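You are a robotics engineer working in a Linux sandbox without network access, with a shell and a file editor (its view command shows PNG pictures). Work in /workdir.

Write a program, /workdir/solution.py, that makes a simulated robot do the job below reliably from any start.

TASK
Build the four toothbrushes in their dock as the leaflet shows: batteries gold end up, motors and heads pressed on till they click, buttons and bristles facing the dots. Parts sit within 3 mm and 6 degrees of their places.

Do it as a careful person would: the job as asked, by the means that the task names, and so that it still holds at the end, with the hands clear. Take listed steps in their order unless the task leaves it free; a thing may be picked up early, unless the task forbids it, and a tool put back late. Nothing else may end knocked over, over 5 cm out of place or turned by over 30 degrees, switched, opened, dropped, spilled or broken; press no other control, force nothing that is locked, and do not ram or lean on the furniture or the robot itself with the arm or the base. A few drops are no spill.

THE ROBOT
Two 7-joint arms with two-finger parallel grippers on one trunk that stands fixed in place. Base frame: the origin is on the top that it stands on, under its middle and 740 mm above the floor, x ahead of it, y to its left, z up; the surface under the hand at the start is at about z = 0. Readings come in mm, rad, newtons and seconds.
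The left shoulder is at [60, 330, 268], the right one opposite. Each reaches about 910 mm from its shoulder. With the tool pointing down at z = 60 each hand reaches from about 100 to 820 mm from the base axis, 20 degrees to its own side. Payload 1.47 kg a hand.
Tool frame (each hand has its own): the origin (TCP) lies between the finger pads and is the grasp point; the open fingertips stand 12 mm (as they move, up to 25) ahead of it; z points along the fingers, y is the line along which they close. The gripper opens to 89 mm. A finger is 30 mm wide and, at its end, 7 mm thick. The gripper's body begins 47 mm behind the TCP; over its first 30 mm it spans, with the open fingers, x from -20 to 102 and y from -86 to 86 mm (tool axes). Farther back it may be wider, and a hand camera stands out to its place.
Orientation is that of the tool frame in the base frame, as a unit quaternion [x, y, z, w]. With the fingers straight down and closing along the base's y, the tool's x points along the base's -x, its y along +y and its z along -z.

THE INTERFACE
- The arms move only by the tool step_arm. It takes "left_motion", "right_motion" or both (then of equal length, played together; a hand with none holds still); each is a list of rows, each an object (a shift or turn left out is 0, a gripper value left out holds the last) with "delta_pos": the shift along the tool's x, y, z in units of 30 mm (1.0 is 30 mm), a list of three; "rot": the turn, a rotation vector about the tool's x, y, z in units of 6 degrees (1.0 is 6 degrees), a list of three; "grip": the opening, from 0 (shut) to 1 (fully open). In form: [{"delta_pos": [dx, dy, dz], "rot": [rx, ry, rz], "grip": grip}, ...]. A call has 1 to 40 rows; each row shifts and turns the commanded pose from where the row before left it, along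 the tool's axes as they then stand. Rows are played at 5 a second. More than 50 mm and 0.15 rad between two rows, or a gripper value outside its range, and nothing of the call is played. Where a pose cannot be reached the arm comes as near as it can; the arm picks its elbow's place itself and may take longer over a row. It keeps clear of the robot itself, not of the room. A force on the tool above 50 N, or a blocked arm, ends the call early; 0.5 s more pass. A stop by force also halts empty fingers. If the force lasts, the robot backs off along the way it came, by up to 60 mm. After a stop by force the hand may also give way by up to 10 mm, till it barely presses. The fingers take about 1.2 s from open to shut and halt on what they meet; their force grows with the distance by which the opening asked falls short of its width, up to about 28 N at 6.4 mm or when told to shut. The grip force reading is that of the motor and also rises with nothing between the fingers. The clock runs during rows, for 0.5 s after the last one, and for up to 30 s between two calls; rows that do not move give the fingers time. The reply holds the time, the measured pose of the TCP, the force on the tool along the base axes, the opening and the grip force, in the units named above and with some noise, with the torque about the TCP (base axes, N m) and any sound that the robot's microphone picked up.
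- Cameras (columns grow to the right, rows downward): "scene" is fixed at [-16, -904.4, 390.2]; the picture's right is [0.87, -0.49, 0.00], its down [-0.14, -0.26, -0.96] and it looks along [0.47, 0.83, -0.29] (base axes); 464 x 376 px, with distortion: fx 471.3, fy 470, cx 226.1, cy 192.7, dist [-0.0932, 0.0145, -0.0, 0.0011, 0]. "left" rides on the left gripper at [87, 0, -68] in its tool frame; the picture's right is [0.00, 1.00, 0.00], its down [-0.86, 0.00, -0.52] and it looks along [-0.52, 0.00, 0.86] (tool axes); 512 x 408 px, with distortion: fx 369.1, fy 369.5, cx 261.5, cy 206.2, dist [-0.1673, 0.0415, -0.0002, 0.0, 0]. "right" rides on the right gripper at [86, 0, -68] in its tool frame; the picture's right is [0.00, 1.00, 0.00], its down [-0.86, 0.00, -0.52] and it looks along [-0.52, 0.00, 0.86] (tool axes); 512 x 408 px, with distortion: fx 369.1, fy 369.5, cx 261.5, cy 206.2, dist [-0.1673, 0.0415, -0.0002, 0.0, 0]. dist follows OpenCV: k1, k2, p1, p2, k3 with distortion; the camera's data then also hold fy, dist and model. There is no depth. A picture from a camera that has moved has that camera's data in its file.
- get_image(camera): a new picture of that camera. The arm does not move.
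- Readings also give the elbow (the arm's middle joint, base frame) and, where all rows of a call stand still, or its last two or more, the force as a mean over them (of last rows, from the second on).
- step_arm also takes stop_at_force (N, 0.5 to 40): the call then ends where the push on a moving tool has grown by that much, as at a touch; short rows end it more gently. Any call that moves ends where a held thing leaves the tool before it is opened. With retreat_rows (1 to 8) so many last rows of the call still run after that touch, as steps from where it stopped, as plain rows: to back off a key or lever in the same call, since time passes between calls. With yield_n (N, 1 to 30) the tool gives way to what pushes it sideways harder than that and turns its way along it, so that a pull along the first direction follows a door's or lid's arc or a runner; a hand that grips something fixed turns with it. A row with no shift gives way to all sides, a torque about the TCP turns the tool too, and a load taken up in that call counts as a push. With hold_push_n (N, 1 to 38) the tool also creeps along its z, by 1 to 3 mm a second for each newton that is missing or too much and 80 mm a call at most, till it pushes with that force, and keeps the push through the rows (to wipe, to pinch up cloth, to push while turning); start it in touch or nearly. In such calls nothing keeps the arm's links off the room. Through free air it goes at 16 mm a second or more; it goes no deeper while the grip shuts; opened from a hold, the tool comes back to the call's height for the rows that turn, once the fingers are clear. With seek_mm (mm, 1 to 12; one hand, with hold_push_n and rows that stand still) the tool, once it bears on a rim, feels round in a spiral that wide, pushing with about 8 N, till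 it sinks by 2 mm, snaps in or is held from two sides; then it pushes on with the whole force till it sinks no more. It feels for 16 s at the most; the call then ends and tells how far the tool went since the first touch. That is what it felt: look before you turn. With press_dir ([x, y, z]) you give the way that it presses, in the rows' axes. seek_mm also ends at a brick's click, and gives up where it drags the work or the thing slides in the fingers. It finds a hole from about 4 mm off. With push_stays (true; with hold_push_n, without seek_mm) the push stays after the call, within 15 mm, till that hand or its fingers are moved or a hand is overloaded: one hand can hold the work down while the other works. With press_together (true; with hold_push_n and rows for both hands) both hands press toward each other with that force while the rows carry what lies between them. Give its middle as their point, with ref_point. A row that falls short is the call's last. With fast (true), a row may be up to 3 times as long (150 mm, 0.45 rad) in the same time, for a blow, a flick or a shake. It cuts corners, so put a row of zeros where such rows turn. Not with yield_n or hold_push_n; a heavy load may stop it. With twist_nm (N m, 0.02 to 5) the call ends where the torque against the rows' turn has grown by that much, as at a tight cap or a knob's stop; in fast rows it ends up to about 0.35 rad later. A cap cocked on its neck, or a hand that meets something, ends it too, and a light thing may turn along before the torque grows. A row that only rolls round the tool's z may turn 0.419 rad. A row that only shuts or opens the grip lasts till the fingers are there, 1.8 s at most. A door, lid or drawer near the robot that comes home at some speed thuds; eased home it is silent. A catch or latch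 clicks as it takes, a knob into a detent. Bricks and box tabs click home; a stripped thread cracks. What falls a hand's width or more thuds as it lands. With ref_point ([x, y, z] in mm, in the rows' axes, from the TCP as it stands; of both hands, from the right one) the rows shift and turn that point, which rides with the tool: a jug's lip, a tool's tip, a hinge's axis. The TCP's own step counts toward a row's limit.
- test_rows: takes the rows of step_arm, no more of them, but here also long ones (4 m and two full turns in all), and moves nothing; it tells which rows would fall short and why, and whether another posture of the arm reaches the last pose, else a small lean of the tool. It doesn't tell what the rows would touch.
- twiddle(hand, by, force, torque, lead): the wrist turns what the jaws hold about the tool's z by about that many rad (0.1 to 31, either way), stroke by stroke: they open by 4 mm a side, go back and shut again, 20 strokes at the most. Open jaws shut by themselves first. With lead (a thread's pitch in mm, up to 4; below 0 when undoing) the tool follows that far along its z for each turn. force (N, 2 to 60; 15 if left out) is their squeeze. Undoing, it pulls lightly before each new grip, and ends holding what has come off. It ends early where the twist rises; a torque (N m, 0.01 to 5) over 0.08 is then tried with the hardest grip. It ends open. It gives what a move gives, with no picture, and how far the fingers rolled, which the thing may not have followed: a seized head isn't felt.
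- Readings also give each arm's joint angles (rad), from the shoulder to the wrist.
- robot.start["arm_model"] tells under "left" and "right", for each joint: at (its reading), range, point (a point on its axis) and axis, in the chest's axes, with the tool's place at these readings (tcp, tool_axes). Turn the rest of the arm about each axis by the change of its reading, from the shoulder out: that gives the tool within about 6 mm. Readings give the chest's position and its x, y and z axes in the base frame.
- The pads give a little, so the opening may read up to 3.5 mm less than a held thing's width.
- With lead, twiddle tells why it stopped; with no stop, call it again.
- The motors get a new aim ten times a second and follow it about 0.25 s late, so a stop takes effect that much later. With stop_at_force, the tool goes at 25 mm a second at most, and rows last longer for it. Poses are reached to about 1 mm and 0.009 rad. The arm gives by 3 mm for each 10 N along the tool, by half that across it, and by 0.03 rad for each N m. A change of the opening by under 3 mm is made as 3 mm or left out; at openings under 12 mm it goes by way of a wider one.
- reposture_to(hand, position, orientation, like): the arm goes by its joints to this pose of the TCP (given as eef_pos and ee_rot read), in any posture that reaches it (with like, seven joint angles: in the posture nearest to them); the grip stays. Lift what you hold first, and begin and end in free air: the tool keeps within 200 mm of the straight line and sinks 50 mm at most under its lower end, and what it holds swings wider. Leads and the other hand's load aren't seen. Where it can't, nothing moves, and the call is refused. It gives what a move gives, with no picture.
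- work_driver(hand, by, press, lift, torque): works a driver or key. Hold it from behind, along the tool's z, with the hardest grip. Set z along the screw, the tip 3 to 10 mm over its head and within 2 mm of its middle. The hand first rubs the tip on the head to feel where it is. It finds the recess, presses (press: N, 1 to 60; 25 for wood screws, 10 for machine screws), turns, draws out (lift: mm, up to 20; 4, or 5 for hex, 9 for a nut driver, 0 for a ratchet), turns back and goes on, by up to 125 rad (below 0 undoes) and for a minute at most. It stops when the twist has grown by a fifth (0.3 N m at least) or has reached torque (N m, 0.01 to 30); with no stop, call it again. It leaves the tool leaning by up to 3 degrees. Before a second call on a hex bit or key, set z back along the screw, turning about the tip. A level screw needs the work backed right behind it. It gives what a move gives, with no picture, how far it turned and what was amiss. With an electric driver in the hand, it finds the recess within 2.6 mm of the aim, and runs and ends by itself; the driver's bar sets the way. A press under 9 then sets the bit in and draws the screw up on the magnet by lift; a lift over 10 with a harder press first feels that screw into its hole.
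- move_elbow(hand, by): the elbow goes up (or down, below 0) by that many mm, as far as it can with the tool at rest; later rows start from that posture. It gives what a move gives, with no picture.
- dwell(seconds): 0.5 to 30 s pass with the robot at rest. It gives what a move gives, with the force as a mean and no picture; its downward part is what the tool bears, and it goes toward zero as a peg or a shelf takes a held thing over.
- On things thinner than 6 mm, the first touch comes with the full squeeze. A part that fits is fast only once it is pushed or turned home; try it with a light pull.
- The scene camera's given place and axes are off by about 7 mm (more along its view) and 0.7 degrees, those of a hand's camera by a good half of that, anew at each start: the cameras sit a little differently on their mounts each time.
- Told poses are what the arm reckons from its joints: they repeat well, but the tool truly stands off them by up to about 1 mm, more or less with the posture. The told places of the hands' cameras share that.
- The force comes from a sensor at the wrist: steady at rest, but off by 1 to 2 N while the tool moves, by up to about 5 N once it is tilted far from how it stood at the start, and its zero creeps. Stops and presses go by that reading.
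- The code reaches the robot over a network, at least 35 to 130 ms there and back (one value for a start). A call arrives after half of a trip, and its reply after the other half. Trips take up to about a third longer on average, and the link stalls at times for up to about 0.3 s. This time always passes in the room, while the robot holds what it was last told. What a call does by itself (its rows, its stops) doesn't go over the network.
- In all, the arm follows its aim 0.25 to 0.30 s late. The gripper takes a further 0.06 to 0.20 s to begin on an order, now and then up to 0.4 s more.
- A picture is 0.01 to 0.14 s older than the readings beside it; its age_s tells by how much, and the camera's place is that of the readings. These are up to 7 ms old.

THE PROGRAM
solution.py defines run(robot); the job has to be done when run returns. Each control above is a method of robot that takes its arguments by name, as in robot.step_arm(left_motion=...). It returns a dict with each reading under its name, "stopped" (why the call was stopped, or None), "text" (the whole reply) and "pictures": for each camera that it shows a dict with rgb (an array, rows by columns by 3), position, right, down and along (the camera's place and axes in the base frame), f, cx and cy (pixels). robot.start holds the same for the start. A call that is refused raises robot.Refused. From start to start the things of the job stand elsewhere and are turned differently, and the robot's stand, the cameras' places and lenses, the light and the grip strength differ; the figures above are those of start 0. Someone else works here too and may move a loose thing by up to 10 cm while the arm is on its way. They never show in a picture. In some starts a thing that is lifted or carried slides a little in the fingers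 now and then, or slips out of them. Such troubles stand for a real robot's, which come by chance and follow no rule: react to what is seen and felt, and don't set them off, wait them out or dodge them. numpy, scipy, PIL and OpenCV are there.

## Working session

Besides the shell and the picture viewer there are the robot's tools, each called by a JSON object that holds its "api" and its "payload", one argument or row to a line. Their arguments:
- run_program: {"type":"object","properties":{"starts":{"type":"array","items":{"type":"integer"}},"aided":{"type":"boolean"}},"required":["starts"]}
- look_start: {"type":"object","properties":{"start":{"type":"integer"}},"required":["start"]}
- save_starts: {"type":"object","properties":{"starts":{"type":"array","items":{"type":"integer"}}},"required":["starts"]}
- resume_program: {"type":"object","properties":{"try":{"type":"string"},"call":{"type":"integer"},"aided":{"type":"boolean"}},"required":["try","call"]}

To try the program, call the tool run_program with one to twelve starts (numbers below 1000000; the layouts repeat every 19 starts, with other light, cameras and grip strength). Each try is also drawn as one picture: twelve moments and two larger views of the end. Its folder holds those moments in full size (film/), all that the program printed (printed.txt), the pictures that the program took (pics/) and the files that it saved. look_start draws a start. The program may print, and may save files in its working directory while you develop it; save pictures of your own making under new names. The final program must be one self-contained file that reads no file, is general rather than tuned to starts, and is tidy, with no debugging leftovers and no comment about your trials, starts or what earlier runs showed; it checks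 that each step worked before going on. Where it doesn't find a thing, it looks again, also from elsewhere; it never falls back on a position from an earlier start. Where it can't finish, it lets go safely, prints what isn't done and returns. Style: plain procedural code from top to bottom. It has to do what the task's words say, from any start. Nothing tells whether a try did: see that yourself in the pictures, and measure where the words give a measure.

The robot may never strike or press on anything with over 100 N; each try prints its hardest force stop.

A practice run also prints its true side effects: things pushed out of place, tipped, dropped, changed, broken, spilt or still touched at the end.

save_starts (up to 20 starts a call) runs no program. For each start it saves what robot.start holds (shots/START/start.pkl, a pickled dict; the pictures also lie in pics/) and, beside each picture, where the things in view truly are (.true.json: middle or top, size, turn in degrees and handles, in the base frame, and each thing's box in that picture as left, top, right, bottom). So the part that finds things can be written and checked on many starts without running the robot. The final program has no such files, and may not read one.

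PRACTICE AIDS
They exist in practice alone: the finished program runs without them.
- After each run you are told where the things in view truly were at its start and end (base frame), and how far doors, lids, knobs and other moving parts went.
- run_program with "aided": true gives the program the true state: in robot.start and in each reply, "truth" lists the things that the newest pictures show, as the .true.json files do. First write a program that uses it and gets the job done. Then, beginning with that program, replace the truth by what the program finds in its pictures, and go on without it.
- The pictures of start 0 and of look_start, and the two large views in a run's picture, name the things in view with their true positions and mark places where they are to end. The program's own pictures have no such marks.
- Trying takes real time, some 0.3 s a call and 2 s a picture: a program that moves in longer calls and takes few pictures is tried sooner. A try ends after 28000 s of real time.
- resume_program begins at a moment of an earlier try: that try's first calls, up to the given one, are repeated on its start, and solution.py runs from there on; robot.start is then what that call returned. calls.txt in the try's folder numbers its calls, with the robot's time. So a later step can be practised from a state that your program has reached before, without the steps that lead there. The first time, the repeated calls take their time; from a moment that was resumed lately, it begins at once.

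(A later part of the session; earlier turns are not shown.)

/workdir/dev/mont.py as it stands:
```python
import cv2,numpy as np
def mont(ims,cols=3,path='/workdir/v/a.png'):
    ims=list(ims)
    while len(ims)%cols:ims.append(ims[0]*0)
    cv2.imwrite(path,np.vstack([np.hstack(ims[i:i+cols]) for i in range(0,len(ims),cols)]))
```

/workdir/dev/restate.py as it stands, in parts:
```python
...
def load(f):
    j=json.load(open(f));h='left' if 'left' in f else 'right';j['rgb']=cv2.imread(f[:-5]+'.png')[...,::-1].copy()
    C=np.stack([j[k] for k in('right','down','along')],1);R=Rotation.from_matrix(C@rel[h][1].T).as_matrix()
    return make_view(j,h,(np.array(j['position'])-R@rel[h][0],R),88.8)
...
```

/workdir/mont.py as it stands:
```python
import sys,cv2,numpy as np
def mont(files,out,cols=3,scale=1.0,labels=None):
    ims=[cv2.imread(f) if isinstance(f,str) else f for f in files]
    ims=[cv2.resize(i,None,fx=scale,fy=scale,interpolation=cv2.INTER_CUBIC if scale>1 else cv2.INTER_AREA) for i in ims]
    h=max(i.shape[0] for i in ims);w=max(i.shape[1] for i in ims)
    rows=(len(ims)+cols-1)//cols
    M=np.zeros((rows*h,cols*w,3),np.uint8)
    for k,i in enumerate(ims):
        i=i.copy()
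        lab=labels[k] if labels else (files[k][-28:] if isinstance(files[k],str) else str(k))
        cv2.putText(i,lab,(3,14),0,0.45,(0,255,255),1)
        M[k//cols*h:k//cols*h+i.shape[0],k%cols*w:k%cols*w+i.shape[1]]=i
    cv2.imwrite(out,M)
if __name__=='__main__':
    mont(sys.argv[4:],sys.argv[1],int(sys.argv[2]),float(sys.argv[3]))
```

{"api": "run_program", "payload": {
  "starts": [235,236,237,238,239,240]
}}

```text
start 235: the program ran to its end; ended at 1984 s after 1461 calls; force stops 0; side effects: none; picture: runs/068_start235/film.png
truly, at the start (base frame, mm): blue brush handle middle [512.0, 201.0, 51.0], turned -12.0 degrees; toothbrush battery middle [232.0, 149.0, 37.0], turned -66.0 degrees; yellow name ring middle [242.0, -449.0, 17.0], turned -163.0 degrees; pink brush handle middle [391.0, 182.0, 51.0], turned -59.0 degrees; toothbrush battery middle [317.0, 222.0, 37.0], turned -90.0 degrees; green name ring middle [193.0, -439.0, 5.0], turned 1.0 degrees; orange brush handle middle [350.0, 275.0, 51.0], turned 127.0 degrees; purple name ring middle [258.0, -246.0, 17.0], turned -147.0 degrees; teal brush handle middle [360.0, 225.0, 51.0], turned 89.0 degrees; toothbrush battery middle [278.0, 164.0, 37.0], turned 44.0 degrees; red name ring middle [215.0, -287.0, 17.0], turned 134.0 degrees; blue brush motor middle [468.0, -133.0, 25.0], turned -48.0 degrees; blue brush head middle [360.0, -344.0, 50.0], turned -90.0 degrees; pink brush motor middle [457.0, -540.0, 12.0], turned -76.0 degrees; pink brush head middle [360.0, -220.0, 50.0], turned -90.0 degrees; orange brush motor middle [500.0, -223.0, 25.0], turned 29.0 degrees
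truly, at the end (base frame, mm): blue brush handle middle [330.0, 61.0, 59.0], turned -12.0 degrees; yellow name ring middle [329.0, 61.0, 149.0], turned 180.0 degrees; pink brush handle middle [330.0, 0.0, 59.0], turned -47.0 degrees; toothbrush battery middle [330.0, 0.0, 87.0], turned -92.0 degrees; green name ring middle [330.0, 0.0, 149.0], turned -179.0 degrees; orange brush handle middle [330.0, -59.0, 59.0], turned 154.0 degrees; toothbrush battery middle [330.0, -120.0, 87.0], turned 107.0 degrees; purple name ring middle [331.0, -60.0, 149.0], turned 137.0 degrees; teal brush handle middle [330.0, -119.0, 59.0], turned 89.0 degrees; toothbrush battery middle [330.0, -60.0, 87.0], turned 43.0 degrees; red name ring middle [330.0, -120.0, 149.0], turned 31.0 degrees; blue brush motor middle [330.0, 61.0, 135.0], turned -90.0 degrees; blue brush head middle [327.0, 60.0, 192.0], turned -90.0 degrees; pink brush motor middle [330.0, 0.0, 135.0], turned -90.0 degrees; pink brush head middle [328.0, 0.0, 192.0], turned -91.0 degrees; orange brush motor middle [330.0, -59.0, 135.0], turned -89.0 degrees
All four toothbrushes are built.

start 236: the program ran to its end; ended at 2479 s after 1761 calls; force stops 0; side effects: none; picture: runs/068_start236/film.png
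truly, at the start (base frame, mm): blue brush handle middle [345.0, 382.0, 51.0], turned -6.0 degrees; toothbrush battery middle [179.0, 185.0, 7.0], turned 90.0 degrees; pink brush handle middle [497.0, -32.0, 51.0], turned 138.0 degrees; toothbrush battery middle [237.0, 182.0, 37.0], turned -146.0 degrees; orange brush handle middle [472.0, 344.0, 51.0], turned 146.0 degrees; toothbrush battery middle [297.0, 165.0, 37.0], turned -103.0 degrees; teal brush handle middle [559.0, 244.0, 12.0], turned -98.0 degrees; toothbrush battery middle [317.0, 346.0, 37.0], turned -90.0 degrees; blue brush motor middle [496.0, -227.0, 24.0], turned -169.0 degrees; blue brush head middle [360.0, -344.0, 50.0], turned -90.0 degrees; pink brush motor middle [407.0, -281.0, 24.0], turned 64.0 degrees; pink brush head middle [360.0, -220.0, 50.0], turned -90.0 degrees; orange brush motor middle [563.0, -320.0, 12.0], turned -33.0 degrees; orange brush head middle [360.0, -406.0, 50.0], turned -90.0 degrees; teal brush motor middle [408.0, -350.0, 24.0], turned 147.0 degrees; teal brush head middle [360.0, -282.0, 50.0], turned -90.0 degrees
truly, at the end (base frame, mm): blue brush handle middle [330.0, 61.0, 59.0], turned -12.0 degrees; toothbrush battery middle [330.0, 1.0, 87.0], turned -146.0 degrees; yellow name ring middle [330.0, 61.0, 149.0], turned -157.0 degrees; pink brush handle middle [330.0, 0.0, 59.0], turned 140.0 degrees; green name ring middle [330.0, 0.0, 149.0], turned -70.0 degrees; orange brush handle middle [330.0, -59.0, 59.0], turned 148.0 degrees; toothbrush battery middle [330.0, -59.0, 87.0], turned -99.0 degrees; purple name ring middle [330.0, -60.0, 149.0], turned -88.0 degrees; teal brush handle middle [331.0, -119.0, 59.0], turned -124.0 degrees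; toothbrush battery middle [330.0, -119.0, 87.0], turned -91.0 degrees; red name ring middle [330.0, -119.0, 149.0], turned 175.0 degrees; blue brush motor middle [330.0, 61.0, 135.0], turned -89.0 degrees; blue brush head middle [327.0, 61.0, 192.0], turned -89.0 degrees; pink brush motor middle [330.0, 1.0, 135.0], turned -90.0 degrees; pink brush head middle [328.0, 0.0, 192.0], turned -90.0 degrees; orange brush motor middle [330.0, -59.0, 135.0], turned -88.0 degrees
Setback: the blue handle slipped out of the fingers
All four toothbrushes are built.

start 237: the program ran to its end; ended at 2406 s after 1829 calls; force stops 0; side effects: none; picture: runs/068_start237/film.png
truly, at the start (base frame, mm): blue brush handle middle [392.0, 198.0, 51.0], turned 116.0 degrees; toothbrush battery middle [264.0, 187.0, 37.0], turned 174.0 degrees; yellow name ring middle [308.0, -410.0, 17.0], turned 44.0 degrees; pink brush handle middle [400.0, 99.0, 51.0], turned 39.0 degrees; toothbrush battery middle [317.0, 222.0, 37.0], turned -90.0 degrees; green name ring middle [212.0, -362.0, 17.0], turned 129.0 degrees; orange brush handle middle [343.0, 369.0, 51.0], turned -33.0 degrees; toothbrush battery middle [227.0, 172.0, 37.0], turned -150.0 degrees; purple name ring middle [227.0, -201.0, 17.0], turned -55.0 degrees; teal brush handle middle [447.0, 441.0, 12.0], turned 4.0 degrees; toothbrush battery middle [264.0, 155.0, 37.0], turned 70.0 degrees; red name ring middle [291.0, -461.0, 5.0], turned 106.0 degrees; blue brush motor middle [482.0, -275.0, 25.0], turned 160.0 degrees; blue brush head middle [360.0, -344.0, 50.0], turned -90.0 degrees; pink brush motor middle [404.0, -485.0, 12.0], turned -84.0 degrees; pink brush head middle [360.0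, -220.0, 50.0], turned -90.0 degrees
truly, at the end (base frame, mm): blue brush handle middle [330.0, 61.0, 59.0], turned 115.0 degrees; yellow name ring middle [330.0, 60.0, 149.0], turned -176.0 degrees; pink brush handle middle [330.0, 1.0, 59.0], turned 34.0 degrees; green name ring middle [330.0, 1.0, 149.0], turned 50.0 degrees; orange brush handle middle [331.0, -59.0, 59.0], turned -33.0 degrees; purple name ring middle [330.0, -59.0, 149.0], turned -19.0 degrees; teal brush handle middle [331.0, -119.0, 59.0], turned -169.0 degrees; red name ring middle [331.0, -118.0, 149.0], turned -164.0 degrees; blue brush motor middle [330.0, 61.0, 135.0], turned -89.0 degrees; blue brush head middle [328.0, 61.0, 192.0], turned -90.0 degrees; pink brush motor middle [330.0, 1.0, 135.0], turned -89.0 degrees; pink brush head middle [328.0, 1.0, 192.0], turned -90.0 degrees; orange brush motor middle [331.0, -59.0, 135.0], turned -89.0 degrees; orange brush head middle [328.0, -59.0, 192.0], turned -89.0 degrees; teal brush motor middle [331.0, -119.0, 135.0], turned -89.0 degrees; teal brush head middle [328.0, -119.0, 192.0], turned -90.0 degrees
Setback: the teal handle is not where it was
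Setback: the teal motor slipped out of the fingers
Setback: the yellow ring slipped out of the fingers
Setback: the purple ring cannot be brought to its place
Setback: the purple ring slipped out of the fingers
Setback: the blue head slipped out of the fingers
All four toothbrushes are built.

start 238: the program ran to its end; ended at 1963 s after 1446 calls; force stops 0; side effects: none; picture: runs/068_start238/film.png
truly, at the start (base frame, mm): blue brush handle middle [458.0, 249.0, 51.0], turned 89.0 degrees; toothbrush battery middle [254.0, 94.0, 37.0], turned 150.0 degrees; yellow name ring middle [227.0, -412.0, 17.0], turned 170.0 degrees; pink brush handle middle [501.0, 86.0, 35.0], turned 40.0 degrees; toothbrush battery middle [266.0, 132.0, 37.0], turned -139.0 degrees; green name ring middle [131.0, -394.0, 5.0], turned 50.0 degrees; orange brush handle middle [289.0, 191.0, 51.0], turned 135.0 degrees; toothbrush battery middle [190.0, 98.0, 37.0], turned -74.0 degrees; teal brush handle middle [330.0, 327.0, 51.0], turned -169.0 degrees; red name ring middle [221.0, -527.0, 5.0], turned 112.0 degrees; blue brush motor middle [466.0, -182.0, 25.0], turned -53.0 degrees; blue brush head middle [310.0, -394.0, 50.0], turned -90.0 degrees; pink brush motor middle [367.0, -422.0, 25.0], turned -90.0 degrees; pink brush head middle [310.0, -270.0, 50.0], turned -90.0 degrees; orange brush motor middle [407.0, -226.0, 25.0], turned 140.0 degrees; orange brush head middle [310.0, -456.0, 50.0], turned -90.0 degrees
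truly, at the end (base frame, mm): blue brush handle middle [280.0, 10.0, 59.0], turned 89.0 degrees; toothbrush battery middle [280.0, -169.0, 87.0], turned 144.0 degrees; yellow name ring middle [280.0, 10.0, 149.0], turned 81.0 degrees; pink brush handle middle [281.0, -49.0, 59.0], turned 31.0 degrees; toothbrush battery middle [280.0, -49.0, 87.0], turned 170.0 degrees; green name ring middle [280.0, -50.0, 149.0], turned -86.0 degrees; orange brush handle middle [280.0, -109.0, 59.0], turned 136.0 degrees; toothbrush battery middle [280.0, -110.0, 87.0], turned -80.0 degrees; purple name ring middle [280.0, -110.0, 149.0], turned -90.0 degrees; teal brush handle middle [280.0, -170.0, 59.0], turned -169.0 degrees; red name ring middle [279.0, -170.0, 149.0], turned 82.0 degrees; blue brush motor middle [280.0, 10.0, 135.0], turned -89.0 degrees; blue brush head middle [278.0, 10.0, 192.0], turned -91.0 degrees; pink brush motor middle [281.0, -49.0, 135.0], turned -89.0 degrees; pink brush head middle [278.0, -49.0, 192.0], turned -93.0 degrees; orange brush motor middle [280.0, -109.0, 135.0], turned -89.0 degrees
Setback: the red ring is not where it was
All four toothbrushes are built.

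start 239: the program ran to its end; ended at 2773 s after 1900 calls; force stops 0; side effects: none; picture: runs/068_start239/film.png
truly, at the start (base frame, mm): blue brush handle middle [297.0, 124.0, 51.0], turned 64.0 degrees; toothbrush battery middle [205.0, 177.0, 37.0], turned -164.0 degrees; yellow name ring middle [276.0, -298.0, 17.0], turned -92.0 degrees; pink brush handle middle [446.0, 133.0, 51.0], turned -40.0 degrees; toothbrush battery middle [258.0, 256.0, 37.0], turned -67.0 degrees; green name ring middle [190.0, -313.0, 17.0], turned 173.0 degrees; orange brush handle middle [449.0, 249.0, 51.0], turned -87.0 degrees; toothbrush battery middle [162.0, 151.0, 37.0], turned 2.0 degrees; purple name ring middle [201.0, -152.0, 17.0], turned 174.0 degrees; teal brush handle middle [299.0, 212.0, 51.0], turned 180.0 degrees; toothbrush battery middle [267.0, 346.0, 37.0], turned -90.0 degrees; red name ring middle [77.0, -106.0, 5.0], turned -143.0 degrees; blue brush motor middle [423.0, -257.0, 25.0], turned 109.0 degrees; blue brush head middle [310.0, -344.0, 50.0], turned -90.0 degrees; pink brush motor middle [359.0, -335.0, 25.0], turned 22.0 degrees; pink brush head middle [310.0, -220.0, 50.0], turned -90.0 degrees
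truly, at the end (base frame, mm): blue brush handle middle [280.0, 61.0, 59.0], turned 58.0 degrees; toothbrush battery middle [280.0, 0.0, 87.0], turned -172.0 degrees; yellow name ring middle [280.0, 60.0, 149.0], turned 135.0 degrees; pink brush handle middle [280.0, 0.0, 59.0], turned -40.0 degrees; toothbrush battery middle [281.0, -59.0, 87.0], turned -57.0 degrees; green name ring middle [281.0, 0.0, 149.0], turned -66.0 degrees; orange brush handle middle [280.0, -59.0, 59.0], turned -87.0 degrees; purple name ring middle [280.0, -60.0, 149.0], turned 175.0 degrees; teal brush handle middle [280.0, -119.0, 59.0], turned -179.0 degrees; toothbrush battery middle [280.0, -119.0, 87.0], turned 17.0 degrees; red name ring middle [280.0, -120.0, 149.0], turned -129.0 degrees; blue brush motor middle [280.0, 61.0, 135.0], turned -90.0 degrees; blue brush head middle [277.0, 61.0, 192.0], turned -90.0 degrees; pink brush motor middle [280.0, 0.0, 135.0], turned -90.0 degrees; pink brush head middle [278.0, 0.0, 192.0], turned -90.0 degrees; orange brush motor middle [280.0, -59.0, 135.0], turned -89.0 degrees
Setback: the gold battery slipped out of the fingers
Setback: the gold battery does not sit in its place
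Setback: the pink motor is not where it was
All four toothbrushes are built.

start 240: the program ran to its end; ended at 1962 s after 1424 calls; force stops 0; side effects: none; picture: runs/068_start240/film.png
truly, at the start (base frame, mm): blue brush handle middle [475.0, 300.0, 51.0], turned -169.0 degrees; toothbrush battery middle [289.0, 278.0, 37.0], turned 102.0 degrees; yellow name ring middle [208.0, -211.0, 17.0], turned -38.0 degrees; pink brush handle middle [362.0, 242.0, 51.0], turned -94.0 degrees; toothbrush battery middle [210.0, 281.0, 37.0], turned -134.0 degrees; green name ring middle [143.0, -236.0, 5.0], turned -52.0 degrees; orange brush handle middle [469.0, 350.0, 51.0], turned 36.0 degrees; toothbrush battery middle [313.0, 407.0, 37.0], turned -113.0 degrees; purple name ring middle [306.0, -159.0, 17.0], turned 125.0 degrees; teal brush handle middle [325.0, 485.0, 51.0], turned 71.0 degrees; toothbrush battery middle [236.0, 248.0, 37.0], turned -31.0 degrees; red name ring middle [229.0, -126.0, 17.0], turned 50.0 degrees; blue brush motor middle [484.0, -162.0, 25.0], turned -12.0 degrees; blue brush head middle [360.0, -244.0, 50.0], turned -90.0 degrees; pink brush motor middle [402.0, -267.0, 25.0], turned 110.0 degrees; pink brush head middle [360.0, -120.0, 50.0], turned -90.0 degrees
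truly, at the end (base frame, mm): blue brush handle middle [330.0, 161.0, 59.0], turned -125.0 degrees; toothbrush battery middle [330.0, -19.0, 87.0], turned 101.0 degrees; yellow name ring middle [330.0, 160.0, 149.0], turned -97.0 degrees; pink brush handle middle [330.0, 100.0, 59.0], turned -95.0 degrees; green name ring middle [330.0, 100.0, 149.0], turned 23.0 degrees; orange brush handle middle [331.0, 41.0, 59.0], turned 36.0 degrees; purple name ring middle [330.0, 40.0, 149.0], turned 125.0 degrees; teal brush handle middle [330.0, -19.0, 59.0], turned 72.0 degrees; red name ring middle [331.0, -19.0, 149.0], turned 44.0 degrees; blue brush motor middle [330.0, 161.0, 135.0], turned -89.0 degrees; blue brush head middle [328.0, 161.0, 192.0], turned -90.0 degrees; pink brush motor middle [330.0, 100.0, 135.0], turned -91.0 degrees; pink brush head middle [327.0, 100.0, 192.0], turned -90.0 degrees; orange brush motor middle [331.0, 41.0, 135.0], turned -91.0 degrees; orange brush head middle [328.0, 40.0, 192.0], turned -90.0 degrees; teal brush motor middle [330.0, -19.0, 135.0], turned -88.0 degrees
All four toothbrushes are built.
```

```bash
cd /workdir; cat dev/vf.py; echo ------; cat dev/seam.py; echo ------; cat dev/seam2.py; ls runs/068_start235 | grep -v pkl; ls runs/068_start235/film
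```

```text
import sys,glob,json,cv2,numpy as np,os
sys.path.insert(0,'/workdir/dev')
from mont import mont
ims=[];L=[]
for r in sys.argv[1:]:
    r=glob.glob(f'/workdir/runs/*_start{r}')[-1]
    F=sorted(glob.glob(r+'/pics/*.json'),key=lambda f:int(os.path.basename(f).split('_')[0]));J=[json.load(open(f)) for f in F]
    def views(z,lo,hi):return [f for f,j in zip(F,J) if abs(j['position'][2]-z)<3 and lo<-j['along'][2]<hi and j['position'][0]<240 and 'scene' not in f]
    bat=views(239.4,0.5,0.65);fr=views(306.4,0.5,0.65)
    for f in (bat[-1],fr[-2],fr[-1]):
        im=cv2.imread(f[:-5]+'.png');im=cv2.rotate((255*(im/255.)**0.8).astype(np.uint8),cv2.ROTATE_180);ims.append(im);L.append(r[-3:]+' '+os.path.basename(f)[:-5])
mont(ims,'/workdir/v/a.png',6,0.62,L)
------
import sys,json,cv2,numpy as np
sys.path.insert(0,'/workdir/dev')
from mont import mont
r=sys.argv[1];P=np.array(eval(sys.argv[2]),float);ims=[];L=[]
for f in sys.argv[3:]:
    j=json.load(open(f'{r}/pics/{f}_right.json'));im=cv2.imread(f'{r}/pics/{f}_right.png')
    R=np.stack([j[k] for k in('right','down','along')],1);q=(P-j['position'])@R;x=q[:2]/q[2];x*=1+j['dist'][0]*(x@x)
    u=x*j['f']+[j['cx'],j['cy']];s=q[2]/j['f']
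    M=np.array([[-1/(7*s),0,u[0]+150/(7*s)],[0,-1/(7*s),u[1]+300/(7*s)]])
    c=cv2.warpAffine(im,M,(300,600),flags=cv2.INTER_CUBIC|cv2.WARP_INVERSE_MAP)
    ims.append((255*(c/255.)**0.7).astype(np.uint8));L.append(f)
mont(ims,'/workdir/v/a.png',6,1,L)
------
import sys,json,cv2,numpy as np,glob,os
sys.path.insert(0,'/workdir/dev')
from mont import mont
ims=[];L=[]
for r,P in (('051_start246',(280,-70)),('051_start245',(330,-120)),('051_start243',(330,-120)),('051_start244',(330,-70))):
    r='/workdir/runs/'+r
    F=sorted(glob.glob(r+'/pics/*_right.json'),key=lambda f:int(os.path.basename(f).split('_')[0]))
    J=[json.load(open(f)) for f in F]
    def sel(dx,z,tol=4):return [i for i,j in enumerate(J) if abs(j['position'][0]-P[0]-dx)<6 and abs(j['position'][1]-P[1])<8 and abs(j['position'][2]-z)<tol]
    a=sel(-85,220);b=sel(-139,312.8);c=sel(-85,333);d=sel(-85,310);e=sel(-139,306,2)
    for i in (a[-2],a[-1],b[0],c[-1],d[-1],b[-1],e[-1]):
        j=J[i];im=cv2.imread(F[i][:-5]+'.png')
        R=np.stack([j[k] for k in('right','down','along')],1);q=(np.array([P[0]-12,P[1],100])-j['position'])@R;x=q[:2]/q[2];x*=1+j['dist'][0]*(x@x)
        u=x*j['f']+[j['cx'],j['cy']];s=q[2]/j['f']
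        M=np.array([[-1/(7*s),0,u[0]+135/(7*s)],[0,-1/(7*s),u[1]+130/(7*s)]])
        c_=cv2.warpAffine(im,M,(270,260),flags=cv2.INTER_CUBIC|cv2.WARP_INVERSE_MAP)
        ims.append((255*(c_/255.)**0.7).astype(np.uint8));L.append(r[-3:]+' '+os.path.basename(F[i])[:4])
mont(ims,'/workdir/v/a.png',7,1,L)
calls.txt
film
film.png
pics
printed.txt
solution.py
00_0s.png
01_45s.png
02_97s.png
03_168s.png
04_286s.png
05_456s.png
06_701s.png
07_911s.png
08_1121s.png
09_1315s.png
10_1619s.png
11_1984s.png
```

```bash
cd /workdir; python3 dev/vf.py 235 236 237 238 239 240; cp v/a.png v/e1.png; python3 dev/vf.py 265 231 232 233 234; cp v/a.png v/e2.png
```

```text
Traceback (most recent call last):
  File "/workdir/dev/vf.py", line 12, in <module>
    mont(ims,'/workdir/v/a.png',6,0.62,L)
    ~~~~^^^^^^^^^^^^^^^^^^^^^^^^^^^^^^^^^
TypeError: mont() takes from 1 to 3 positional arguments but 5 were given
Traceback (most recent call last):
  File "/workdir/dev/vf.py", line 12, in <module>
    mont(ims,'/workdir/v/a.png',6,0.62,L)
    ~~~~^^^^^^^^^^^^^^^^^^^^^^^^^^^^^^^^^
TypeError: mont() takes from 1 to 3 positional arguments but 5 were given
```

View /workdir/v/e1.png

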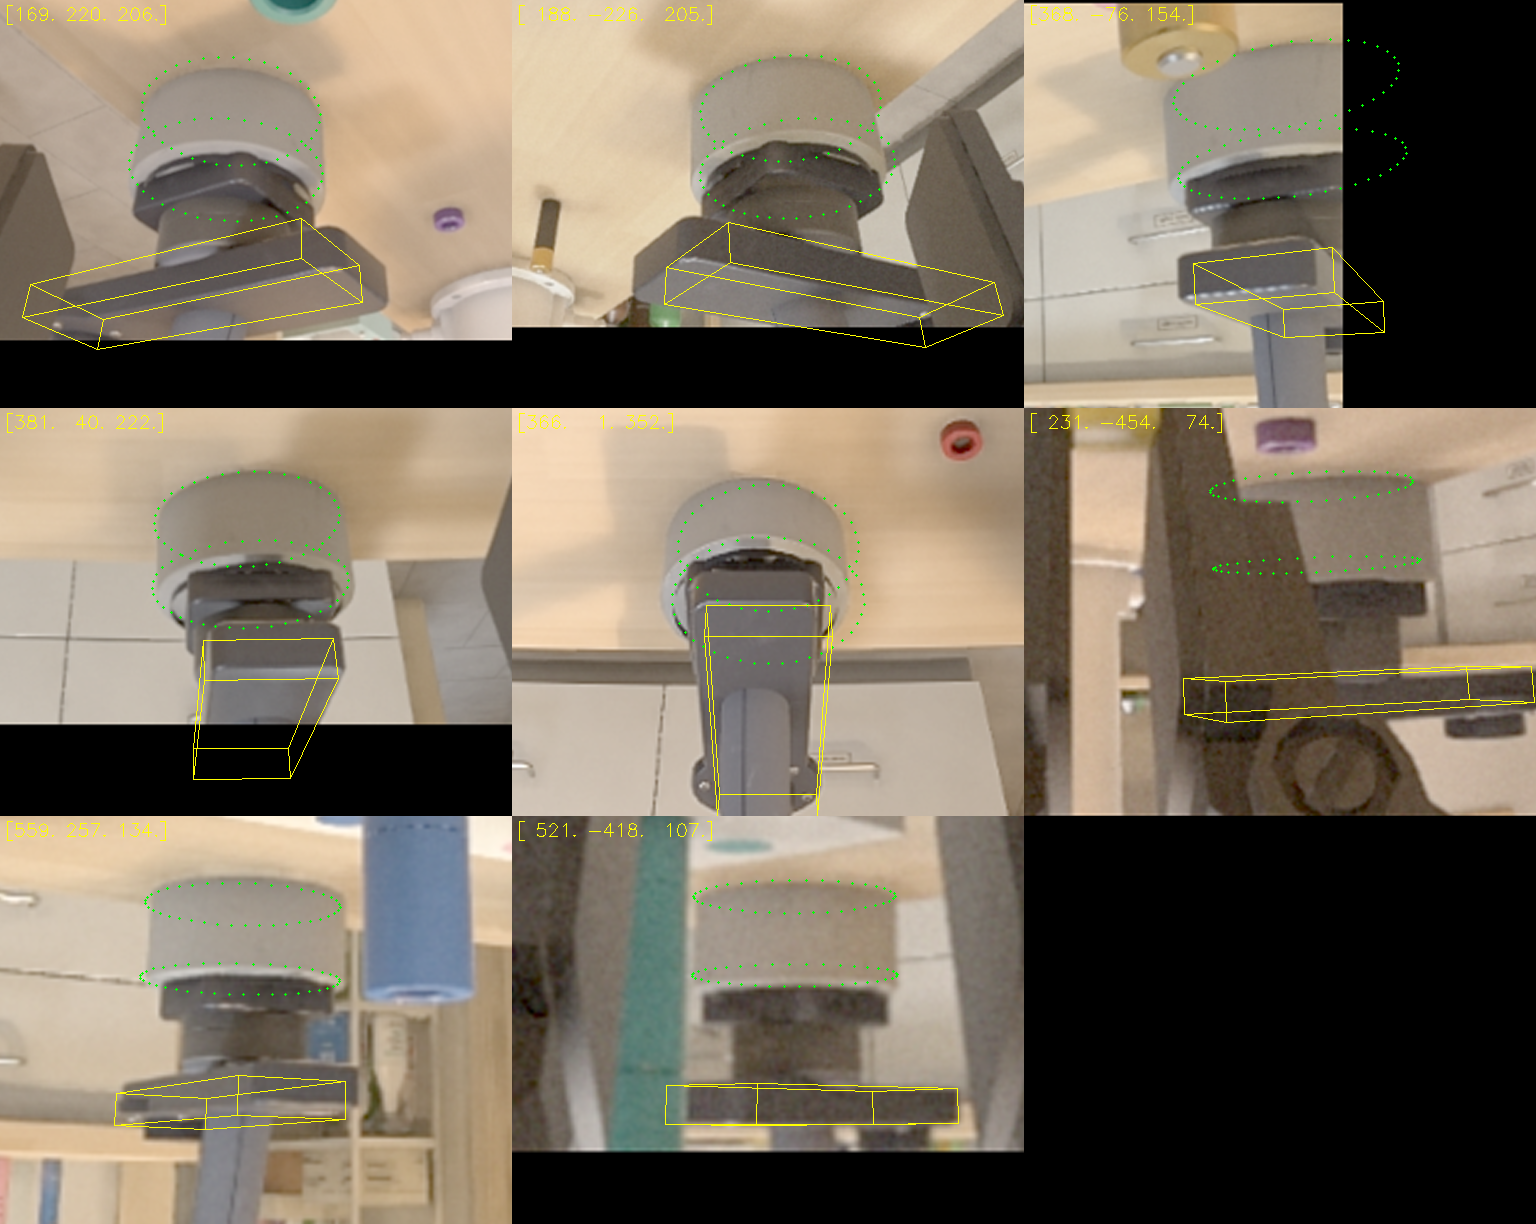

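```bash
cd /workdir; cat dev/mont.py; echo -----; cat mont.py; cat > dev/vf2.py <<'E'
import sys,glob,json,cv2,numpy as np,os
out=sys.argv[1];rows=[]
for n in sys.argv[2:]:
    r=glob.glob(f'/workdir/runs/*_start{n}');r=sorted(x for x in r if len(glob.glob(x+'/pics/*.json'))>100)[-1]
    F=sorted(glob.glob(r+'/pics/*.json'),key=lambda f:int(os.path.basename(f).split('_')[0]));J=[json.load(open(f)) for f in F]
    def views(z,lo,hi):return [f for f,j in zip(F,J) if abs(j['position'][2]-z)<3 and lo<-j['along'][2]<hi and j['position'][0]<240 and 'scene' not in f]
    bat=views(239.4,0.5,0.65);fr=views(306.4,0.5,0.65);ims=[]
    for f in (bat[-1],fr[-2],fr[-1]):
        im=cv2.imread(f[:-5]+'.png');im=cv2.rotate((255*(im/255.)**0.8).astype(np.uint8),cv2.ROTATE_180)
        cv2.putText(im,n+' '+os.path.basename(f)[:-5],(4,16),0,0.55,(0,255,255),2);ims.append(im)
    rows.append(np.hstack(ims))
cv2.imwrite(out,np.vstack(rows))
E
python3 dev/vf2.py v/e1.png 235 236 237; python3 dev/vf2.py v/e2.png 238 239 240
```

```text
import cv2,numpy as np
def mont(ims,cols=3,path='/workdir/v/a.png'):
    ims=list(ims)
    while len(ims)%cols:ims.append(ims[0]*0)
    cv2.imwrite(path,np.vstack([np.hstack(ims[i:i+cols]) for i in range(0,len(ims),cols)]))
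-----
import sys,cv2,numpy as np
def mont(files,out,cols=3,scale=1.0,labels=None):
    ims=[cv2.imread(f) if isinstance(f,str) else f for f in files]
    ims=[cv2.resize(i,None,fx=scale,fy=scale,interpolation=cv2.INTER_CUBIC if scale>1 else cv2.INTER_AREA) for i in ims]
    h=max(i.shape[0] for i in ims);w=max(i.shape[1] for i in ims)
    rows=(len(ims)+cols-1)//cols
    M=np.zeros((rows*h,cols*w,3),np.uint8)
    for k,i in enumerate(ims):
        i=i.copy()
        lab=labels[k] if labels else (files[k][-28:] if isinstance(files[k],str) else str(k))
        cv2.putText(i,lab,(3,14),0,0.45,(0,255,255),1)
        M[k//cols*h:k//cols*h+i.shape[0],k%cols*w:k%cols*w+i.shape[1]]=i
    cv2.imwrite(out,M)
if __name__=='__main__':
    mont(sys.argv[4:],sys.argv[1],int(sys.argv[2]),float(sys.argv[3]))
```

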